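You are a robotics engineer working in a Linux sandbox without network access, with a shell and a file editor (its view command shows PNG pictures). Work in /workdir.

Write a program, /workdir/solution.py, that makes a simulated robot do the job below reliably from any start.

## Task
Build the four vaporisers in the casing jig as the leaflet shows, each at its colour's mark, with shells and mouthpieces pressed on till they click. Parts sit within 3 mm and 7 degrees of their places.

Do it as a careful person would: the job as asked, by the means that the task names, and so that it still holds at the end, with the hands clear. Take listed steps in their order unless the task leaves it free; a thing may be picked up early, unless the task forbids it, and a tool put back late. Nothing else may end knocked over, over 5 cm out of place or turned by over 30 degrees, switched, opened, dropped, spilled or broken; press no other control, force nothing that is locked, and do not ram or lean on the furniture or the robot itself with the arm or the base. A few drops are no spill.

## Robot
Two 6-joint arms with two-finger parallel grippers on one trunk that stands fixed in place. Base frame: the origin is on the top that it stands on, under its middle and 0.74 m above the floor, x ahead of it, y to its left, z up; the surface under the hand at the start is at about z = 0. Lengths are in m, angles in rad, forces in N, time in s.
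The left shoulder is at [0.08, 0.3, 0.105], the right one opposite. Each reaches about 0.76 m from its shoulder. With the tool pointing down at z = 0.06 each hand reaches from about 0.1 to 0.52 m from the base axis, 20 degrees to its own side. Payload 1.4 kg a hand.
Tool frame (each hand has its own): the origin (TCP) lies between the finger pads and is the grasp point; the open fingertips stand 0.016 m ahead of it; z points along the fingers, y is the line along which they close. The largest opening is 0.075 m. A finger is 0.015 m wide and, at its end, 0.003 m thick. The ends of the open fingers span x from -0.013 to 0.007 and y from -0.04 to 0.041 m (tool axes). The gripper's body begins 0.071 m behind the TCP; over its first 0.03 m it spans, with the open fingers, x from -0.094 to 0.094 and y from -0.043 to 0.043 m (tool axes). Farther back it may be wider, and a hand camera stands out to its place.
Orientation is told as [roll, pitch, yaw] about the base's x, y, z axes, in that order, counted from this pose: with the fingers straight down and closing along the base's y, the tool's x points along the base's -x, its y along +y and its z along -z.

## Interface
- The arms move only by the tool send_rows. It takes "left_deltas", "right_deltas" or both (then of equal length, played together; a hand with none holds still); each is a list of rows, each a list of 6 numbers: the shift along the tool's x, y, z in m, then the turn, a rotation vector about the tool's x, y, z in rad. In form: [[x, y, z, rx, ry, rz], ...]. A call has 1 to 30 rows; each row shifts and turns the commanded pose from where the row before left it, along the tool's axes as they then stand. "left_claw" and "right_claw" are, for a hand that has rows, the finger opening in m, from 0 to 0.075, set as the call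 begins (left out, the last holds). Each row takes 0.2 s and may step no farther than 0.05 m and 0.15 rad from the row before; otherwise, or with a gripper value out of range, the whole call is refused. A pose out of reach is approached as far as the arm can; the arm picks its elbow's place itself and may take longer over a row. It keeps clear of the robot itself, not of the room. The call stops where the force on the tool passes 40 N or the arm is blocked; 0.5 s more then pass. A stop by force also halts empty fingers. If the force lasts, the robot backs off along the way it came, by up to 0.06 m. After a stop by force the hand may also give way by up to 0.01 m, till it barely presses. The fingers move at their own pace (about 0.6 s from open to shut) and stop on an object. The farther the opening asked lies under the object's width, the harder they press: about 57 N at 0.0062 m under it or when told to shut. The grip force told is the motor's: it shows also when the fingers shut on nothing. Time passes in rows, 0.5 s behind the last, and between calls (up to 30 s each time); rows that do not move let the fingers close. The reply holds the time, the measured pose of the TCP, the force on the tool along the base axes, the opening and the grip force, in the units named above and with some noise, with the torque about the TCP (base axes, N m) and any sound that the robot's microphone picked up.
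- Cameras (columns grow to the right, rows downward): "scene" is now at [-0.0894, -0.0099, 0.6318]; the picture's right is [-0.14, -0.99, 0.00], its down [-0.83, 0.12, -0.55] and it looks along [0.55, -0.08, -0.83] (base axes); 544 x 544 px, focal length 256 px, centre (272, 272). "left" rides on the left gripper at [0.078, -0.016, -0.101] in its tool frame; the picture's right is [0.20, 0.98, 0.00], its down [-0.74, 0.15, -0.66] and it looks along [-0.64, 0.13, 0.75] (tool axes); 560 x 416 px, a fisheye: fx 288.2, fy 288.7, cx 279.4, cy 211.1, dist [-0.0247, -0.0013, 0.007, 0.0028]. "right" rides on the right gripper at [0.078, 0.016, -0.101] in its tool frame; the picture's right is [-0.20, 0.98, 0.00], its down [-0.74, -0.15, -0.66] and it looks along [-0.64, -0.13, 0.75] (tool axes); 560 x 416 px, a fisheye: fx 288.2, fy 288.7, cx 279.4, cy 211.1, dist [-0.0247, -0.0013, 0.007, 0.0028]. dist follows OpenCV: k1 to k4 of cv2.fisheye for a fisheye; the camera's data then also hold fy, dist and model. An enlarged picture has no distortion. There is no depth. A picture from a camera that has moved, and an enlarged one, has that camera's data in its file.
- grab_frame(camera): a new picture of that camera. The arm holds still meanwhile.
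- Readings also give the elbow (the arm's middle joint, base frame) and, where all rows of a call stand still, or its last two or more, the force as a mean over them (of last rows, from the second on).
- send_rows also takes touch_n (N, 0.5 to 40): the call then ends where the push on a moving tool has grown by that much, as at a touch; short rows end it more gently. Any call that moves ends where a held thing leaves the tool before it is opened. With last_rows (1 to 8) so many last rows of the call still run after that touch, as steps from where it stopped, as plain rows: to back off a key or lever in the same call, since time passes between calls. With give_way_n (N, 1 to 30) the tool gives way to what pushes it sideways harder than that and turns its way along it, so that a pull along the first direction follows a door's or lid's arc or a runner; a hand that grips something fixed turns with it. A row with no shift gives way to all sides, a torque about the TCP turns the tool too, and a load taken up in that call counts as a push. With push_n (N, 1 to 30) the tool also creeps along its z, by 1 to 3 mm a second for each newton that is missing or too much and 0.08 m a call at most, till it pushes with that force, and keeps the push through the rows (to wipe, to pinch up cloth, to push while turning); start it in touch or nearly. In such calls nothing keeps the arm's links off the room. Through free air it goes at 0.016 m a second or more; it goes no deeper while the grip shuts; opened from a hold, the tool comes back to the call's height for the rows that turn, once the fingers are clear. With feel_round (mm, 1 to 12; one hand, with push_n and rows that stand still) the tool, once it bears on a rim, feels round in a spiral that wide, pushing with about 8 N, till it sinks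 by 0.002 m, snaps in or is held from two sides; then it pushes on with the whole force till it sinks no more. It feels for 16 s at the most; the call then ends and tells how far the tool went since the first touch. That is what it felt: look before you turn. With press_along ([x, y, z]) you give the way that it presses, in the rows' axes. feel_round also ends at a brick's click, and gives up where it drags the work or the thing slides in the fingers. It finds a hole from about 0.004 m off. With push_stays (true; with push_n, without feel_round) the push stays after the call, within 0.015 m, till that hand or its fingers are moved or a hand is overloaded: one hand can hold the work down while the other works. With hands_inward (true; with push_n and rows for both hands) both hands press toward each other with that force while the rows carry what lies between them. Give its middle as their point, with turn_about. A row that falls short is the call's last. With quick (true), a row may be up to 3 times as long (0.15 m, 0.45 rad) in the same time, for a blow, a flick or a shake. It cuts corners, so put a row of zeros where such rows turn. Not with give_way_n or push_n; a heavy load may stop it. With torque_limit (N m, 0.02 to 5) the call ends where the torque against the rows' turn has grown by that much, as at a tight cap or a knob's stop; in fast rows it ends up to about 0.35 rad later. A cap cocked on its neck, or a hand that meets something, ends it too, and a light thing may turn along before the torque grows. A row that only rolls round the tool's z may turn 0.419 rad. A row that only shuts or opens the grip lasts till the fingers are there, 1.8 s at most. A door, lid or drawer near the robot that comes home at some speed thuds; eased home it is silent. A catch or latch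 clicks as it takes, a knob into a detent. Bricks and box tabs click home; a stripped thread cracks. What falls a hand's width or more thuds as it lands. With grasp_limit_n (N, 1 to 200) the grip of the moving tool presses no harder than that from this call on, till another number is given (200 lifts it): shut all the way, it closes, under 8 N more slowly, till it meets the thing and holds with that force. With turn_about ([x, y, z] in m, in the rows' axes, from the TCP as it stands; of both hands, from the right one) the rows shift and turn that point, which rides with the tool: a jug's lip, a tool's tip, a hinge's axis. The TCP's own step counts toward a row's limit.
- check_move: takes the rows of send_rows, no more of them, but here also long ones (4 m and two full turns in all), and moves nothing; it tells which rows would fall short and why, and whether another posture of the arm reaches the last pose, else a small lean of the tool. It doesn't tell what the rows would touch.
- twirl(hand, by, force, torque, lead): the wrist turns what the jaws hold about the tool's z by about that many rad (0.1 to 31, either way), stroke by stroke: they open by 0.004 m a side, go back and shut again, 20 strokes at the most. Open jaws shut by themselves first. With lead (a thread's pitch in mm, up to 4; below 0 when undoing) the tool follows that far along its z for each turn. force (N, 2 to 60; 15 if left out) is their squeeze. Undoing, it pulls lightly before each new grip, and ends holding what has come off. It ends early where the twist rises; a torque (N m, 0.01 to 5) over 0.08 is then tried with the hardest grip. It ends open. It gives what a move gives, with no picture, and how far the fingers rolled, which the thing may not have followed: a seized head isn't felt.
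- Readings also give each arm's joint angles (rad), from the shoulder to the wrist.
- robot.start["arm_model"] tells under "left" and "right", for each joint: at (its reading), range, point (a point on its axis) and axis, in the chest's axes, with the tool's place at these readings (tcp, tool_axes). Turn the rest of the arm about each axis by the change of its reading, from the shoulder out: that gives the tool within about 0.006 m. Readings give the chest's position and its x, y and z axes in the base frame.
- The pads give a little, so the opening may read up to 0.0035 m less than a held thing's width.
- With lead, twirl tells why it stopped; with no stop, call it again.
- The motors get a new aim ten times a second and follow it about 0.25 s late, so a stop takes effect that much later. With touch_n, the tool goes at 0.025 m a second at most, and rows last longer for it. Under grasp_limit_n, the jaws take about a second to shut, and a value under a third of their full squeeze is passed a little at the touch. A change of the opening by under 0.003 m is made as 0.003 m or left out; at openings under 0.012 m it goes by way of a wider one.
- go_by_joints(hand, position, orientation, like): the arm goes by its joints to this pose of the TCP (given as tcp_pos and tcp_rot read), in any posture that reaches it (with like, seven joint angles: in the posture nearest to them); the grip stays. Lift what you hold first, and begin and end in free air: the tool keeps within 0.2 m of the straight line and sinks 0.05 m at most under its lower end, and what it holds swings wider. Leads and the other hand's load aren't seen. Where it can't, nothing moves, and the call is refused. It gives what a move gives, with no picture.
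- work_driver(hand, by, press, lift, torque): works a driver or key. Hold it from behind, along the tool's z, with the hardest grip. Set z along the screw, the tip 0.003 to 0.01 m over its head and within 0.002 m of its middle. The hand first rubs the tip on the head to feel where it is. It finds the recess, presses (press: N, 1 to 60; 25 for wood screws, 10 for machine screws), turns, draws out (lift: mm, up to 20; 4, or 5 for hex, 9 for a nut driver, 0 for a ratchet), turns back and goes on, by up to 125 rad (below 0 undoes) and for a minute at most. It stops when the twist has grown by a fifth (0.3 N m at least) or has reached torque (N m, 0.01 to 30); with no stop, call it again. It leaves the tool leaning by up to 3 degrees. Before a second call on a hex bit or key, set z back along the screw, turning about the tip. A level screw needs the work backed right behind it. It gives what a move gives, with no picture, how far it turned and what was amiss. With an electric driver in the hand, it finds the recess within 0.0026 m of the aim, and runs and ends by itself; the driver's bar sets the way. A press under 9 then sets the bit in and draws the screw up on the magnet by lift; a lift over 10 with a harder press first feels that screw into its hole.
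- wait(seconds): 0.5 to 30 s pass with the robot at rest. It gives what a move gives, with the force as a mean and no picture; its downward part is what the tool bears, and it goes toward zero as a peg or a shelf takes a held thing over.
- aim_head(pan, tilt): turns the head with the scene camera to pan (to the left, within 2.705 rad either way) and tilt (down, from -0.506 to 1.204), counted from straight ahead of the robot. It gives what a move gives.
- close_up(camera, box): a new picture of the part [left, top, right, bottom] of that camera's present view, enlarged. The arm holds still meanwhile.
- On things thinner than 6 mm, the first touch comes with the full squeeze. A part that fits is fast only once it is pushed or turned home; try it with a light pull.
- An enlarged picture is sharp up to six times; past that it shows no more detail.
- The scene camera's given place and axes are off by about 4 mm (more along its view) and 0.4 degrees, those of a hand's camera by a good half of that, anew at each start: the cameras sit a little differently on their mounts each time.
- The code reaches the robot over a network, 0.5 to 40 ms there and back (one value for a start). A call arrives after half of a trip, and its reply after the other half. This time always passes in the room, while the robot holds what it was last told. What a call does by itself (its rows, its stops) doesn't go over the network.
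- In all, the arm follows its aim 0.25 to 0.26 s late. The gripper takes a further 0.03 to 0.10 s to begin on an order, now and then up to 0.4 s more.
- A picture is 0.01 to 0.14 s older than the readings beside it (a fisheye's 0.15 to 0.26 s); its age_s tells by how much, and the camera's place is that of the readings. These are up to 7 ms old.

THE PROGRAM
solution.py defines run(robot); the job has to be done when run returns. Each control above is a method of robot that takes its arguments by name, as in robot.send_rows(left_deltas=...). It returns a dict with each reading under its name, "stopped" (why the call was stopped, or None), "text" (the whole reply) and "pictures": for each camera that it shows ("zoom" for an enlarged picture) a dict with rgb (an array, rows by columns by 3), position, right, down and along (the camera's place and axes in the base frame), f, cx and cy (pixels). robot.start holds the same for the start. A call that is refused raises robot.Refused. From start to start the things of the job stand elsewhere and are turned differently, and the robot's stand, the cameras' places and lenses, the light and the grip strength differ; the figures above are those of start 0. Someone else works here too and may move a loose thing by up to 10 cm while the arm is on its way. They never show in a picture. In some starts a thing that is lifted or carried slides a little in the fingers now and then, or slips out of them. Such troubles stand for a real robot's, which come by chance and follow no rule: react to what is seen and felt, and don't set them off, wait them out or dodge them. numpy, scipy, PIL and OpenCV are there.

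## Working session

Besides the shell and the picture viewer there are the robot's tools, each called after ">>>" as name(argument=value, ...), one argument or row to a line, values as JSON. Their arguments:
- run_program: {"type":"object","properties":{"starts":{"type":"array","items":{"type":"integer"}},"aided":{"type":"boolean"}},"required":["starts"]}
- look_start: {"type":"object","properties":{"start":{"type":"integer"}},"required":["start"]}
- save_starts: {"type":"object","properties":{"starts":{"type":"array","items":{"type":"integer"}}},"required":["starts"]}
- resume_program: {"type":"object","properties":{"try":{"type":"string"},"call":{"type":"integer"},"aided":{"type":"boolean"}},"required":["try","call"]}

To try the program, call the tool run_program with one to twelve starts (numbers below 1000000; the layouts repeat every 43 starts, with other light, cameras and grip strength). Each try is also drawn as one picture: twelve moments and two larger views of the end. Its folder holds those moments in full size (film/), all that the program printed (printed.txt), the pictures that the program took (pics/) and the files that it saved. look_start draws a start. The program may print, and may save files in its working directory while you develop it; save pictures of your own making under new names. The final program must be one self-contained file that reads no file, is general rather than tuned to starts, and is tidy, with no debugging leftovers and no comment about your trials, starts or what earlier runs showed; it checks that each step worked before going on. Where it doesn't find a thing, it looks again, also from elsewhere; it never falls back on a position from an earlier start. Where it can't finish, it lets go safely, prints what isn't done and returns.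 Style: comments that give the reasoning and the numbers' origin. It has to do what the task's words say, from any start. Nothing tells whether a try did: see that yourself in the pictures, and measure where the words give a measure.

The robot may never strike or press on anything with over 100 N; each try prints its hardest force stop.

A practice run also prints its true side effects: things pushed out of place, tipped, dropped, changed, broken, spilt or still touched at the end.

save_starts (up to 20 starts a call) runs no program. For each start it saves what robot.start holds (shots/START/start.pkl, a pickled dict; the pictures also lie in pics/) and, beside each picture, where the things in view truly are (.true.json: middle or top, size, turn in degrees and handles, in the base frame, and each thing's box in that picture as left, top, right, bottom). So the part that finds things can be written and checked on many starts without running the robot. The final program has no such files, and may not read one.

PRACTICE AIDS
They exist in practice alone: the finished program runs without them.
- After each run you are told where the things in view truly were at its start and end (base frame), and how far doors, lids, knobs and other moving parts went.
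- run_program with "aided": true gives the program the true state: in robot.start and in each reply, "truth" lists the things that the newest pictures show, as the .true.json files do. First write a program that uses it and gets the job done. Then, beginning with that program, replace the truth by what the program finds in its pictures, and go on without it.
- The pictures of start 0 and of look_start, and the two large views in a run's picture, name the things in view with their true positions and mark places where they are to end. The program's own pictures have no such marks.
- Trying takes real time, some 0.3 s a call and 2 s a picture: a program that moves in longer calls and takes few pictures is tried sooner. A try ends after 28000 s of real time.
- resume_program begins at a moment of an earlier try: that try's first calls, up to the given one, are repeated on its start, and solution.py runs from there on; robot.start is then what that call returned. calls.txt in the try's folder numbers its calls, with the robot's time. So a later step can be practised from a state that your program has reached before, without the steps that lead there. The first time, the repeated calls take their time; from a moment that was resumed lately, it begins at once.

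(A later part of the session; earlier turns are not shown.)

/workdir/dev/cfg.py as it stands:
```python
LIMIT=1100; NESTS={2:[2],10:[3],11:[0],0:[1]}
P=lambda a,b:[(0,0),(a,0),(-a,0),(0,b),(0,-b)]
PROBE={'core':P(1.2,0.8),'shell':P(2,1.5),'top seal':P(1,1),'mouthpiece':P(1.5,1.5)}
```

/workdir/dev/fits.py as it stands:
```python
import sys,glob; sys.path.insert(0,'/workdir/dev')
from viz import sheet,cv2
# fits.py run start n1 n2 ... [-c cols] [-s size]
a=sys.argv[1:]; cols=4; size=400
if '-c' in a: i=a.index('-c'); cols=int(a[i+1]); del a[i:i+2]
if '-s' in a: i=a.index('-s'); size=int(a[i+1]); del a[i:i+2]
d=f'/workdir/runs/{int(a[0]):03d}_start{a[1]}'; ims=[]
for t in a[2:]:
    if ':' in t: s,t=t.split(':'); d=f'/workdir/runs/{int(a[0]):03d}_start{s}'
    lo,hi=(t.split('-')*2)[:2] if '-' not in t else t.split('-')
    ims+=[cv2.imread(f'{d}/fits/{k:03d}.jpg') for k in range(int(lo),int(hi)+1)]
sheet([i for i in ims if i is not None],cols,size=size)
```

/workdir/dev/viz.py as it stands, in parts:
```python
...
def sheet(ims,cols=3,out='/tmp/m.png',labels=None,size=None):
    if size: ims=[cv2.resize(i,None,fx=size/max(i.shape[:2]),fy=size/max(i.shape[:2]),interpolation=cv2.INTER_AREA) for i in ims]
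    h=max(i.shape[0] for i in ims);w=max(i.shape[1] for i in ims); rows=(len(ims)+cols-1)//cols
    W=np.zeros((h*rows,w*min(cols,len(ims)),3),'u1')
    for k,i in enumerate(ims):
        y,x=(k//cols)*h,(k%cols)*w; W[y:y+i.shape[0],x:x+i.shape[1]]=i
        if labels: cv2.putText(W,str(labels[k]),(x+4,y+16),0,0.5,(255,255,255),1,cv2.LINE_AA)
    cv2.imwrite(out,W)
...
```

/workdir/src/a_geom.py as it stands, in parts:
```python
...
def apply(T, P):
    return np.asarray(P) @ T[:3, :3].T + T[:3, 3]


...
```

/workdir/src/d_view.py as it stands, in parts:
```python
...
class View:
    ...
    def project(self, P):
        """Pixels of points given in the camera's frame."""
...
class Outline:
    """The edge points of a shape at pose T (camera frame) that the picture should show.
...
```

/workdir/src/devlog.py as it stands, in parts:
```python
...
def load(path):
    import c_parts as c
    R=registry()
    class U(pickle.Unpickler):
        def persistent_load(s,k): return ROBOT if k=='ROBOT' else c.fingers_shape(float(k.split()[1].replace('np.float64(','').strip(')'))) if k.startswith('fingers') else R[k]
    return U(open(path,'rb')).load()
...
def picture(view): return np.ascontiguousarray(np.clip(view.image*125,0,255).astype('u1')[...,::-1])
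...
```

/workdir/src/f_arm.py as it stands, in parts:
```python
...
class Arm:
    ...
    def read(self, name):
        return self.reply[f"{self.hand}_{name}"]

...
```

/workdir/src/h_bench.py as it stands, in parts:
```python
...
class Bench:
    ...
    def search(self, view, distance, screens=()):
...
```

View /tmp/m.png

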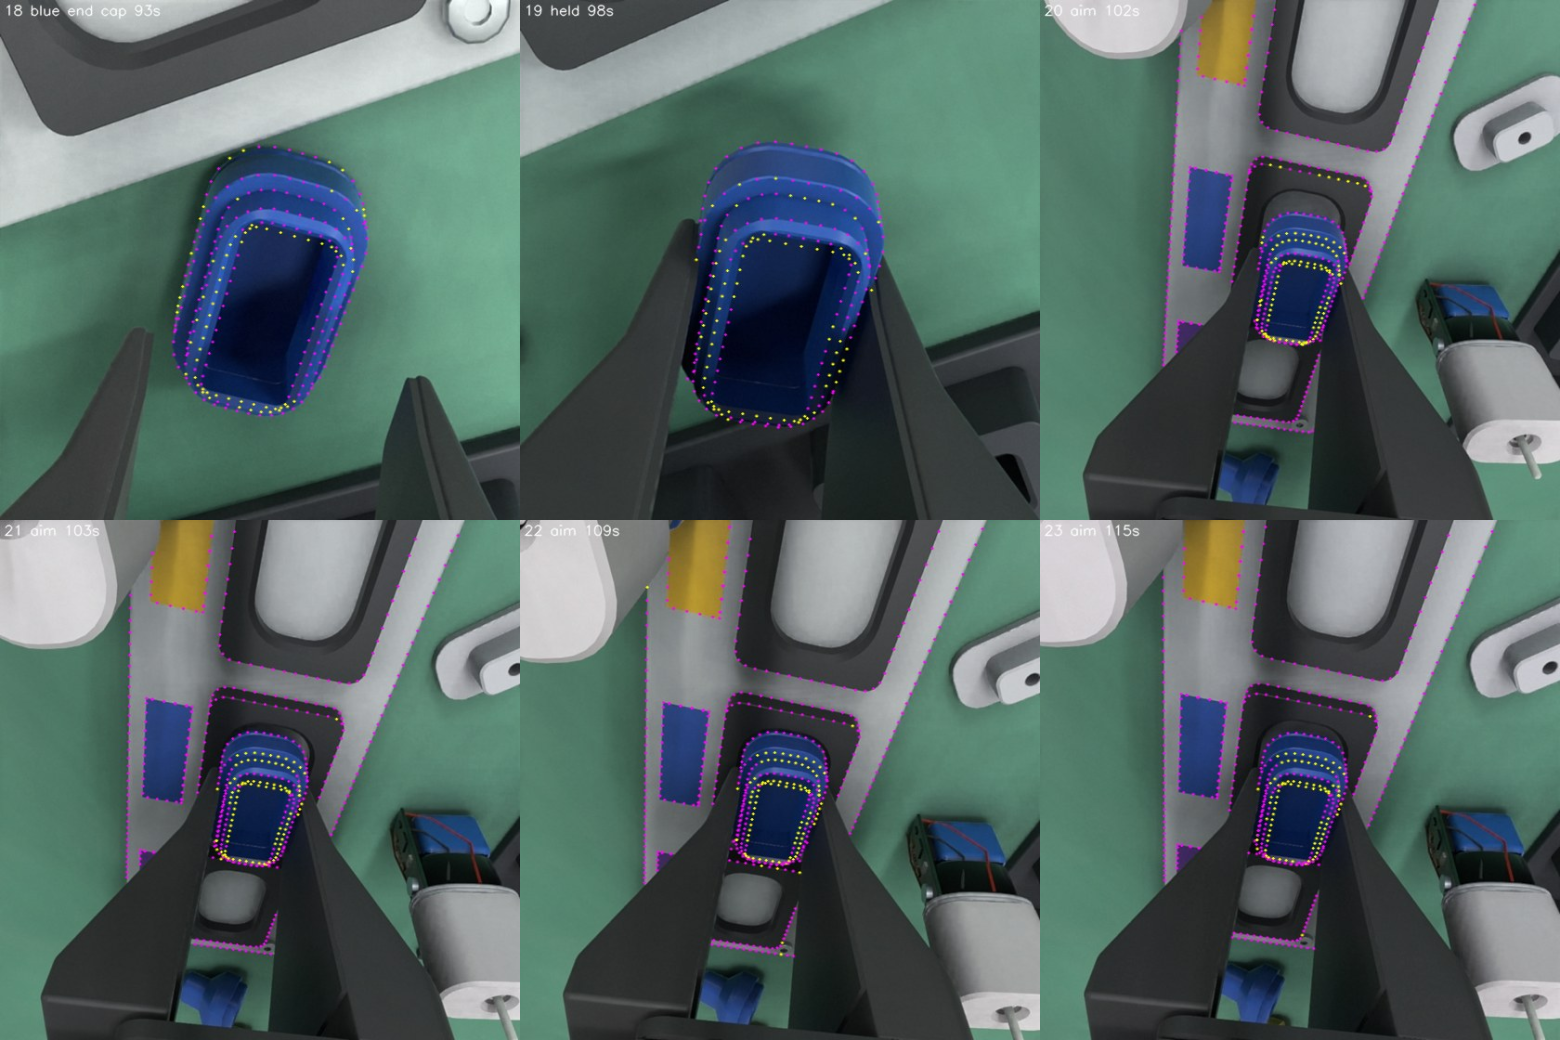

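```bash
cd /workdir && grep -n "#" runs/014_start10/dev.txt | sed -n '/top seal sup/,$p' | awk '{print $4,$5}' | tr '\n' ' ' | cut -c1-600; echo; sed -n '/MOVE top seal/,/PROBE top seal (1, 0)/p' runs/014_start10/dev.txt | cut -c1-150; sed -n '/MOVE top seal/,/out of reach/p' runs/014_start11/dev.txt | cut -c1-150;  sed -n '/MOVE top seal/,/out of reach/p' runs/014_start0/dev.txt | cut -c1-150
```

```text
#50 top #51 top #52 held #53 aim #54 aim #55 aim #56 aim #57 aim #58 aim #59 aim #60 built #61 purple #62 held #63 aim #64 aim #65 aim #66 aim #67 aim #68 aim #69 aim #70 built 

 338  508 MOVE top seal right cost 1.0 width 9 height 10 lean 6 final
 347  514    #50 top seal sup 0.91 n 190
 347  514    sharp [0.84] surprise 2.8 (-1.9 0.0 2.1)mm (-0.7 -0.7 1.0)deg
 348  516    #51 top seal sup 0.91 n 186
 348  516    sharp [0.85] surprise 0.5 (-0.2 0.1 0.2)mm (-0.1 -0.2 0.1)deg
 351  518    closing (0.4 -0.1 -0.1)mm (0.1 0.1 0.1)deg [-0.8 -1.5  0.3]
 352  519    width 6.1000000000000005 9.4 24.5 [-0.32 -0.18  0.39]
 354  522    in hand (-1.0 -2.3 -0.0)mm (4.5 2.1 -0.5)deg
 354  522    #52 held sup 0.55 n 121
 358  527    CK 285 hover top seal
 358  528    jig (0.3 -0.1 -0.4)mm (0.0 0.0 -0.1)deg sd (0.1 0.2 0.3)mm (0.1 0.2 0.0)deg
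 358  528    in hand (-0.0 0.2 0.2)mm (-0.0 0.1 -0.1)deg
 358  528    base (0.1 -0.2 -0.1)mm (0.2 -0.2 0.5)deg
 358  528    #53 aim sup 0.98 n 314 sup 0.70 n 119 sup 0.92 n 235
 360  532    jig (-0.5 0.4 -0.0)mm (-0.0 0.0 0.1)deg sd (0.1 0.2 0.2)mm (0.1 0.2 0.0)deg
 360  532    in hand (0.2 -0.3 2.7)mm (-0.9 -3.8 -1.0)deg
 360  532    base (-0.0 -0.1 -0.1)mm (0.1 -0.3 0.6)deg
 360  532    #54 aim sup 0.98 n 274 sup 0.70 n 130 sup 0.82 n 227
 362  534    settled (-0.1 0.3 1.8)mm (-0.1 -0.1 -0.3)deg [ 0.  -0.9  0. ]
 363  536       sink 3.0 (-0.5 0.5 -2.0)mm (-0.2 0.0 -0.3)deg [-1.7 -0.8  0.8]
 364  537       sink 4.5 (-1.0 0.8 -3.1)mm (-0.2 -0.1 -0.3)deg [-1.9 -2.   0.4]
 365  539       sink 6.0 (-1.5 0.6 -3.8)mm (-0.1 -0.1 -0.2)deg [1.3 0.1 4.4]
 365  539    entry True -1.8 (-0.5 -1.4 -1.8)mm (0.1 -0.1 -0.2)deg [1.3 0.1 4.4]
 365  539    PROBE top seal (0, 0) MET
 368  543    jig (0.6 -0.5 -0.4)mm (-0.0 0.0 -0.1)deg sd (0.1 0.1 0.2)mm (0.1 0.2 0.0)deg
 368  544    in hand (9.0 0.3 -5.4)mm (-1.4 0.2 -1.6)deg
 368  544    base (-0.1 -0.5 -0.2)mm (-0.1 0.1 -0.8)deg
 368  544    #55 aim sup 0.99 n 281 sup 0.57 n 173 sup 0.79 n 236
 372  549    settled (-0.6 -1.9 2.2)mm (-0.3 -0.0 0.0)deg [-0.6 -0.9  6.8]
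 373  550       sink 3.0 (-1.5 -0.7 -1.4)mm (-0.4 -0.2 0.2)deg [ 0.9  0.3 14.6]
 373  550    entry True 0.7 (1.9 -1.4 0.7)mm (0.2 -0.4 0.2)deg [ 0.9  0.3 14.6]
 373  550    PROBE top seal (1, 0) MET
 326  513 MOVE top seal left cost 1.1 width 9 height 10 lean 12 final
 335  519    #51 top seal sup 0.92 n 185
 335  519    sharp [0.84] surprise 1.8 (-1.5 -0.9 1.1)mm (0.8 -0.6 -1.0)deg
 337  521    closing (0.1 0.0 -1.0)mm (0.3 0.1 -0.1)deg [-0.4  0.8 -0.9]
 340  523    width 6.6 9.4 14.4 [-0.14  0.   -0.16]
 341  526    in hand (-5.8 2.7 4.4)mm (-4.4 -13.4 0.1)deg
 341  526    #52 held sup 0.54 n 99
 346  531    CK 286 hover top seal
 346  533    jig (-0.9 -0.2 -0.1)mm (0.0 0.0 -0.2)deg sd (0.1 0.1 0.3)mm (0.1 0.2 0.1)deg
 346  533    in hand (-0.8 -0.4 0.3)mm (0.7 -10.9 3.0)deg
 346  533    base (0.1 0.4 -0.2)mm (0.2 -0.1 -0.3)deg
 346  533    #53 aim sup 0.98 n 292 sup 0.56 n 118 sup 0.95 n 225
 347  535    ! left hand out of reach, approached as far as the arm can: row 2 (row 2: joint 4 at its end (1 is at the shoulder); short by 0.003 m and
 307  479 MOVE top seal left cost 1.2 width 9 height 10 lean 12 final
 316  486    #47 top seal sup 0.91 n 185
 316  486    sharp [0.8] surprise 1.3 (-0.9 0.6 0.6)mm (-0.5 0.9 -0.1)deg
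 320  489    closing (1.3 -1.1 2.3)mm (0.1 0.2 -0.1)deg [-0.2  1.5 -0.7]
 322  492    width 6.6 9.4 13.7 [-0.01  0.31  0.71]
 324  495    in hand (-1.1 2.0 -1.2)mm (-3.5 1.3 0.7)deg
 324  495    #48 held sup 0.60 n 130
 326  499    CK 264 hover top seal
 326  500    jig (-0.5 0.1 -0.7)mm (0.0 0.0 -0.1)deg sd (0.1 0.2 0.3)mm (0.1 0.2 0.0)deg
 326  500    in hand (-0.2 0.0 0.8)mm (0.1 1.1 -0.1)deg
 326  500    base (0.0 0.1 -0.2)mm (0.0 -0.1 -0.1)deg
 326  500    #49 aim sup 0.98 n 400 sup 0.74 n 128 sup 0.98 n 234
 328  503    jig (0.0 -0.3 0.1)mm (0.0 0.0 -0.0)deg sd (0.1 0.2 0.2)mm (0.1 0.2 0.0)deg
 328  504    in hand (-23.5 0.7 12.0)mm (-3.9 -17.9 1.6)deg
 328  504    base (-0.0 0.1 -0.2)mm (0.1 -0.1 -0.4)deg
 328  504    #50 aim sup 0.99 n 396 sup 0.65 n 50 sup 0.93 n 255
 330  505    ! left hand out of reach, approached as far as the arm can: row 3 (row 3: joint 4 at its end (1 is at the shoulder); short by 0.003 m and
```

```bash
cd /workdir && python3 dev/fits.py 014 10 51-54 11:51-54 0:47-50 -c 4 -s 480
```

```text
(no output)
```

View /tmp/m.png

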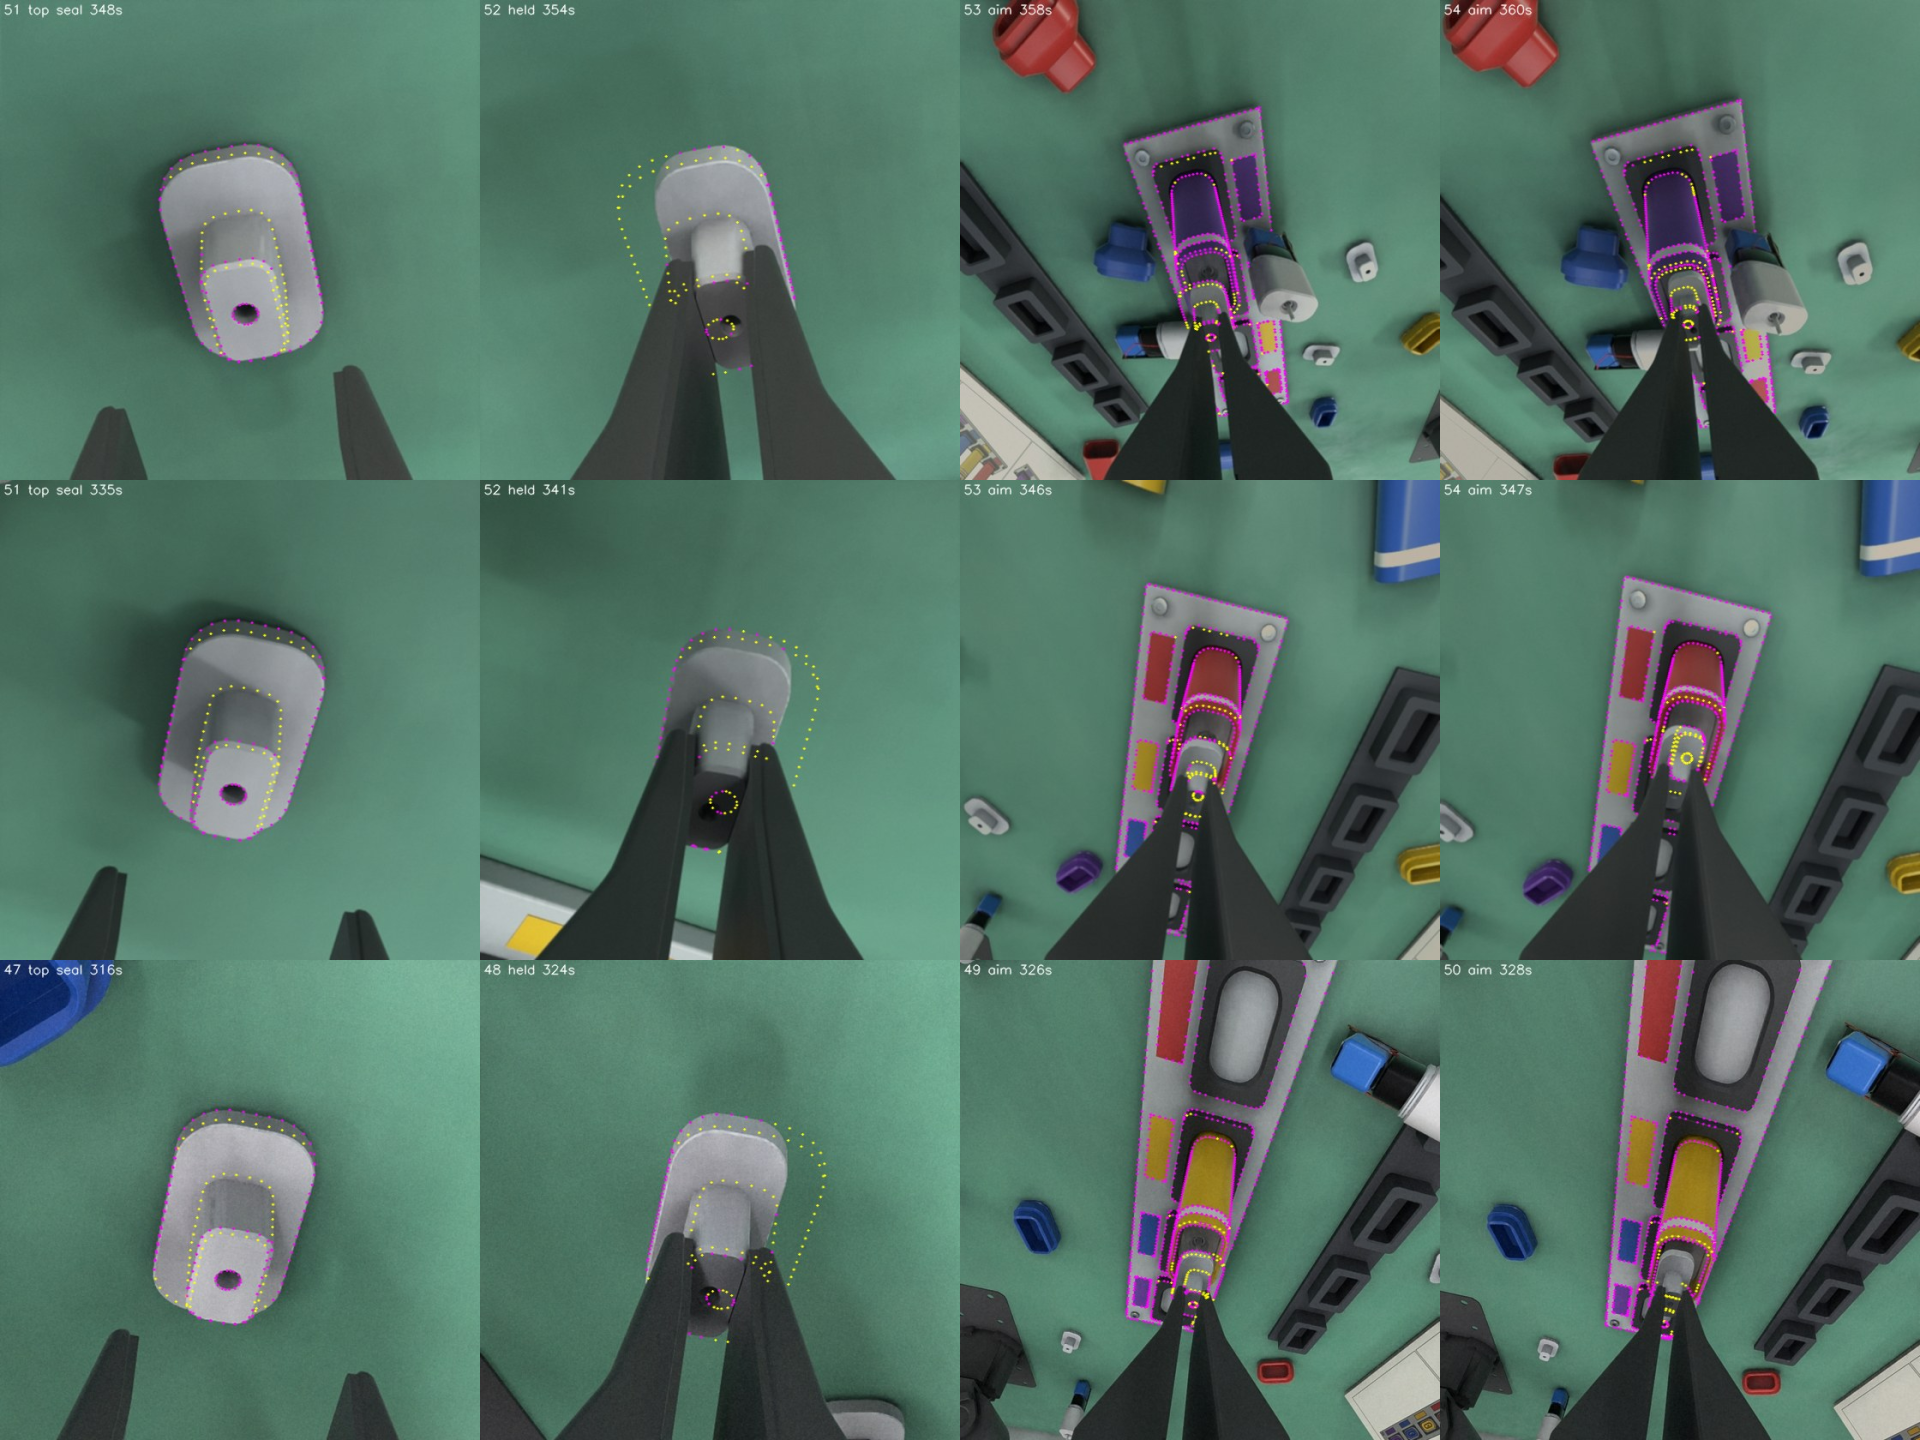

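```bash
cd /workdir && sed -n '/MOVE yellow mouthpiece/,$p' runs/014_start0/dev.txt | cut -c1-150; sed -n '/MOVE red mouthpiece/,$p' runs/014_start11/dev.txt | cut -c1-150; cat dev/shapefit.py
```

```text
 388  597 MOVE yellow mouthpiece right cost 3.7 width 38 height 9 lean 60 via
 399  605    #57 yellow mouthpiece sup 0.94 n 220
 399  605    sharp [0.79] surprise 1.5 (3.0 -1.8 0.1)mm (-0.4 0.0 -1.3)deg
 400  608    #58 yellow mouthpiece sup 0.94 n 216
 400  608    sharp [0.77] surprise 1.1 (0.1 -0.9 -0.1)mm (-0.0 -0.2 -0.2)deg
 404  611    closing (-0.8 0.2 0.7)mm (0.0 -0.1 -0.2)deg [ 0.1 -0.2 -0.8]
 405  612    width 36.7 38.0 56.7 [ 0.05 -0.14 -0.1 ]
 407  616    in hand (-0.3 -0.4 -0.8)mm (0.2 0.1 0.3)deg
 407  616    #59 held sup 0.92 n 191
 411  624    in hand (-0.1 -0.1 0.1)mm (0.2 -0.0 -0.0)deg
 411  624    #60 held sup 0.94 n 191
 411  624    CK 350 over place yellow mouthpiece
 413  627       sink 2.0 (-0.4 -0.1 -1.7)mm (-0.0 0.1 0.0)deg [-0.2 -1.   0.2]
 414  628       sink 3.5 (-0.6 -0.3 -3.4)mm (-0.0 -0.1 -0.0)deg [0.2 0.  0.5]
 415  629       sink 5.0 (-0.3 -1.0 -4.8)mm (0.0 -0.1 -0.1)deg [-1.4  0.2  0.5]
 416  630       sink 7.0 (-0.7 -0.9 -6.2)mm (-0.1 -0.2 -0.1)deg [-0.6  0.7  0.6]
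 420  635    #61 rests sup 0.14 n 208
 420  635    rests (-2.0 -6.9 0.6)mm (-0.4 -0.0 3.0)deg [('yellow mouthpiece', [0.341, -0.431, 0.01], 111, -1.0)]
 420  636 MOVE yellow mouthpiece right cost 0.1 width 10 height 26 lean 12 final
 425  641    #62 yellow mouthpiece sup 0.08 n 223
 425  641    sharp [0.06] surprise 2.7 (-3.9 -5.9 -0.4)mm (0.9 -0.2 0.1)deg
 425  641 TROUBLE the yellow mouthpiece is not where it was
 431  688 MOVE red mouthpiece right cost 7.2 width 38 height 9 lean 120 via
 442  706    #66 red mouthpiece sup 0.91 n 242
 442  706    sharp [0.79] surprise 2.5 (1.2 0.1 -1.4)mm (0.0 -1.1 0.9)deg
 446  712    closing (-0.7 -0.4 -0.5)mm (0.0 -0.0 -0.0)deg [ 0.  -0.5  2.3]
 447  714    width 36.7 38.0 58.8 [-1.18 -0.99  0.93]
 449  720    in hand (-1.0 -0.3 -0.9)mm (0.0 -0.3 0.4)deg
 449  720    #67 held sup 0.81 n 229
 455  733    ! stopped in row 17 (right hand): the held thing left the tool; the commanded pose is now the measured one
 455  733 TROUBLE the right arm stopped on its way: stopped in row 17 (right hand): the held thing left the tool; the commanded pose is now the measur
from viz import *
from scipy.spatial import cKDTree
def refine_shape(make,p,names,obs,iters=3,prior=None,eps=0.2,sig=3.0,cols={}):
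    """obs: list of dict(view,T,prior,guess,others). ICP on the parameters, poses eliminated."""
    p=dict(p); p0=dict(p)
    for it in range(iters):
        made={}
        H=np.eye(len(names))/sig**2; g=np.array([(p0[n]-p[n]) for n in names])/sig**2; sup=[];rms=[]
        for o in obs:
            v=o['view']; oth=o.get('others',()); c=cols.get(id(v)); a=(c,) if c else ()
            if c not in made: made[c]=make(p,*a),[make({**p,n:p[n]+eps},*a) for n in names]
            S,Ss=made[c]
            F=Fit(v,S,o.get('guess',o['T']),o['prior'],oth,slack=0.8*MM,start=o['T'],most=500); o['T']=F.T; o['F']=F
            if F.count<20: continue
            sup.append(F.support); O=F.outline; O.move(F.T); P=apply(F.T,O.points); sc=v.f[0]/np.linalg.norm(P,axis=1).mean()
            sl=np.stack([((v.project(P+1e-5*e)-O.uv)*O.normal).sum(1) for e in np.eye(3)],1)/1e-5
            J=np.hstack([sl,np.cross(P-F.T[:3,3],sl)]); K=[]
            for S2 in Ss:
                O2=Outline(v,S2,F.T,oth,most=5000,plain=True)
                w=6.
                f=lambda o_:np.c_[o_.uv,w*o_.normal*o_.sign[:,None]*sc*MM,o_.key*100]
                d,i=cKDTree(f(O2)).query(f(O)); k=((O2.uv[i]-O.uv)*O2.normal[i]).sum(1)*np.sign((O2.normal[i]*O.normal).sum(1))/eps
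                K.append(np.where(np.abs(k)<2.5*sc*MM,k,0))
            K=np.array(K).T
            off,st=O.search(int(max(3,0.9*MM*sc))); wt=ramp(st,0.3,0.6)/(1+(off/max(1,0.4*MM*sc))**2)**2*min(1,40/len(off))/(0.35**2+(0.1*MM*sc)**2)
            rms.append(np.sqrt((wt*off**2).sum()/wt.sum())/sc/MM)
            B=np.linalg.inv(o['prior']); A=(J.T*wt)@J+B; Cc=(J.T*wt)@K
            gj=(J.T*wt)@off+B@gap(F.T,o.get('guess',F.T))
            H+=(K.T*wt)@K-Cc.T@np.linalg.solve(A,Cc); g+=(K.T*wt)@off-Cc.T@np.linalg.solve(A,gj)
        d=np.linalg.solve(H,g); sd=np.sqrt(np.diag(np.linalg.inv(H)))
        for n,x in zip(names,d): p[n]+=float(np.clip(x,-1.5,1.5))
        print('support',np.round(np.mean(sup),3),'rms mm',np.round(np.mean(rms),3),len(sup))
    print({n:(round(p[n],2),round(float(s),2)) for n,s in zip(names,sd)})
    return p
```

```bash
cd /workdir && python3 dev/fits.py 014 0 57-62 11:66-67 -c 4 -s 480
```

```text
(no output)
```

View /tmp/m.png

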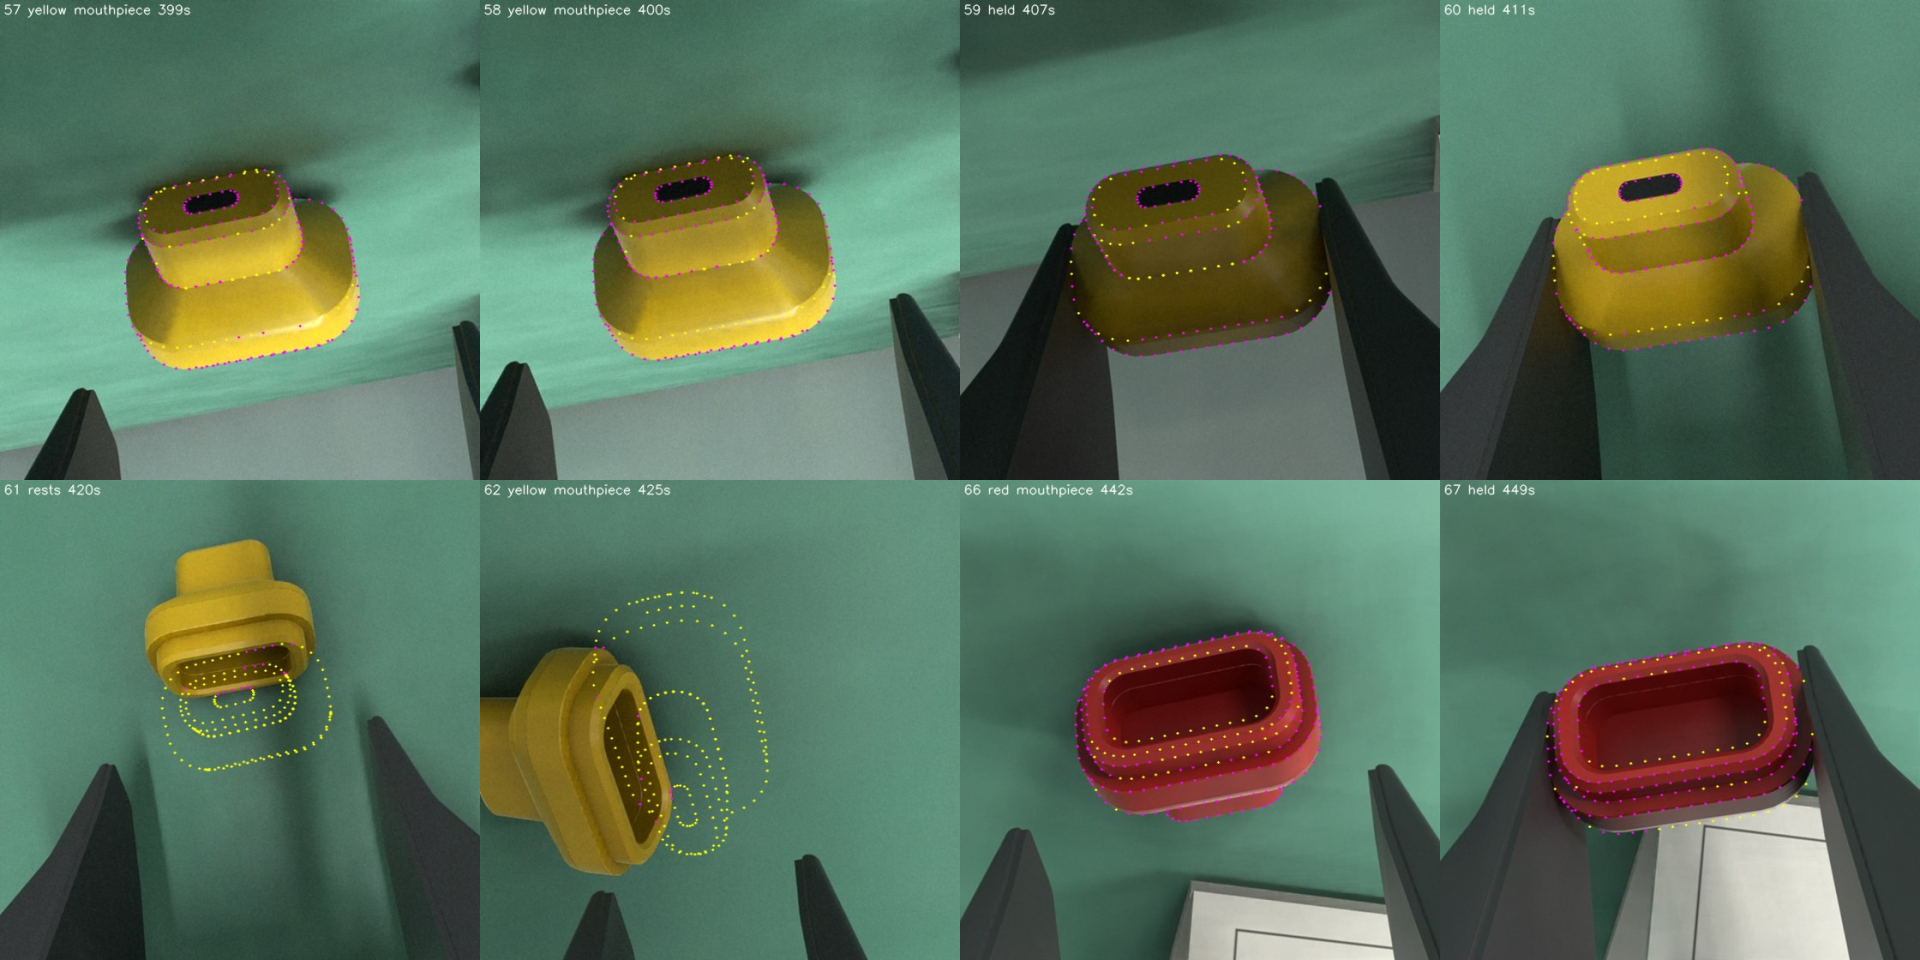

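```bash
cd /workdir && export OMP_NUM_THREADS=1 OPENBLAS_NUM_THREADS=1
cat dev/viz.py | head -40; cat > dev/obs.py <<'E'
import sys,glob,re; sys.path[:0]=['/workdir/dev','/workdir/src']
import devlog as dev
def tagged(runs,pat):
    """(file,tag,view,fits) of the fits whose log line matches"""
    for r in runs:
        for d in sorted(glob.glob(f'/workdir/runs/{r:03d}_start*')):
            try: L=open(d+'/dev.txt').read().split('\n')
            except OSError: continue
            part=''
            for l in L:
                m=re.search(r'MOVE (.*?) (left|right)',l)
                if m: part=m.group(1)
                m=re.search(r'#(\d+) (.*?) sup',l)
                if m and re.search(pat,part+'|'+m.group(2)):
                    f=f'{d}/fits/{int(m.group(1)):03d}.pkl'
                    yield (f[14:],*dev.load(f))
E
cat > /tmp/t.py <<'E'
import sys; sys.path[:0]=['/workdir/dev','/workdir/src']
from obs import *
from viz import *
ims=[]
for f,tag,view,fits in tagged([11,14],r'end cap\|.*(end cap|held)'):
    F=fits[0]; uv=view.project(apply(F.T,F.args[1].corners)); lo=uv.min(0)-15; hi=uv.max(0)+15; c=(lo+hi)/2; s=(hi-lo).max()/2
    im=dev.picture(view); k=640/(2*s)
    M=np.array([[k,0,-k*(c[0]-s)],[0,k,-k*(c[1]-s)]]); big=cv2.warpAffine(im,M,(640,640),flags=cv2.INTER_CUBIC)
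    big=(255*(big/255.)**0.7).astype('u1')
    for u,v in Outline(view,F.args[1],F.T,F.args[4],plain=True).uv: cv2.circle(big,(int((M[0]@[u,v,1])*16),int((M[1]@[u,v,1])*16)),16,(255,255,255),-1,cv2.LINE_AA,4)
    ims.append(big); print(f,tag,round(F.support,2))
sheet(ims[-9:],3,size=640)
E
python3 /tmp/t.py
```

```text
import sys; sys.path.insert(0,'/workdir/src')
from e_find import *
import pickle,glob,time
np.set_printoptions(precision=4,suppress=True,linewidth=200)
def show(view,items,scale=1,crop=None,gain=130):
    im=np.clip(view.image*gain,0,255).astype('u1')[...,::-1]
    im=cv2.resize(im,None,fx=scale,fy=scale,interpolation=cv2.INTER_CUBIC)
    for it in items:
        o=it if isinstance(it,Outline) else Outline(view,it[0],it[1],it[2] if len(it)>2 else (),most=600,plain=True)
        for (u,v),sg in zip(o.uv,o.sign):
            cv2.circle(im,(int((u+.5)*scale*16-8),int((v+.5)*scale*16-8)),12,(255,0,255) if sg else (255,255,0),-1,cv2.LINE_AA,4)
    if crop is not None: im=im[int(crop[1]*scale):int(crop[3]*scale),int(crop[0]*scale):int(crop[2]*scale)]
    return np.ascontiguousarray(im)
def sheet(ims,cols=3,out='/tmp/m.png',labels=None,size=None):
    if size: ims=[cv2.resize(i,None,fx=size/max(i.shape[:2]),fy=size/max(i.shape[:2]),interpolation=cv2.INTER_AREA) for i in ims]
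    h=max(i.shape[0] for i in ims);w=max(i.shape[1] for i in ims); rows=(len(ims)+cols-1)//cols
    W=np.zeros((h*rows,w*min(cols,len(ims)),3),'u1')
    for k,i in enumerate(ims):
        y,x=(k//cols)*h,(k%cols)*w; W[y:y+i.shape[0],x:x+i.shape[1]]=i
        if labels: cv2.putText(W,str(labels[k]),(x+4,y+16),0,0.5,(255,255,255),1,cv2.LINE_AA)
    cv2.imwrite(out,W)
def load(d): return pickle.load(open(glob.glob(f'/workdir/runs/{d}*/log.pkl')[0] if '/' not in d else d,'rb'))
def rectify(v,T,axis,at,lo,hi,ppm=12,gamma=0.6):
    """picture on the plane axis=at (mm) of a thing at camera pose T, with a mm grid"""
    o=[a for a in range(3) if a!=axis]
    a,b=np.meshgrid(np.arange(lo[0],hi[0],1/ppm),np.arange(hi[1],lo[1],-1/ppm))
    P=np.zeros(a.shape+(3,)); P[...,axis]=at; P[...,o[0]]=a; P[...,o[1]]=b
    im=np.clip(np.maximum(v.sample(v.project(apply(T,P*MM))),0)**gamma*190,0,255).astype('u1')[...,::-1].copy()
    for x in range(int(np.ceil(lo[0]/5))*5,int(hi[0])+1,5):
        for y in range(int(np.ceil(lo[1]/5))*5,int(hi[1])+1,5):
            cv2.drawMarker(im,(int((x-lo[0])*ppm),int((hi[1]-y)*ppm)),(0,255,255) if x*y==0 else (255,0,255),0,7)
    return im
import json
def pic(run,n):
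    f=glob.glob(f'/workdir/runs/{run}/pics/{n:03d}_*.png' if isinstance(n,int) else f'/workdir/runs/{run}/pics/{n}.png')[0]
    p=json.load(open(f[:-3]+'json')); p['rgb']=cv2.imread(f)[...,::-1].copy(); return p
011_start0/fits/018.pkl yellow end cap 0.92
011_start0/fits/019.pkl yellow end cap 0.92
011_start0/fits/020.pkl held 0.93
011_start10/fits/018.pkl purple end cap 0.78
011_start10/fits/019.pkl purple end cap 0.81
011_start10/fits/020.pkl held 0.85
011_start11/fits/018.pkl red end cap 0.9
011_start11/fits/019.pkl held 0.9
011_start2/fits/018.pkl blue end cap 0.89
011_start2/fits/019.pkl blue end cap 0.91
011_start2/fits/020.pkl held 0.89
014_start0/fits/018.pkl yellow end cap 0.91
014_start0/fits/019.pkl yellow end cap 0.92
014_start0/fits/020.pkl held 0.91
014_start10/fits/018.pkl purple end cap 0.8
014_start10/fits/019.pkl purple end cap 0.78
014_start10/fits/020.pkl held 0.85
014_start11/fits/018.pkl red end cap 0.9
014_start11/fits/019.pkl held 0.85
014_start2/fits/018.pkl blue end cap 0.86
014_start2/fits/019.pkl held 0.86
```

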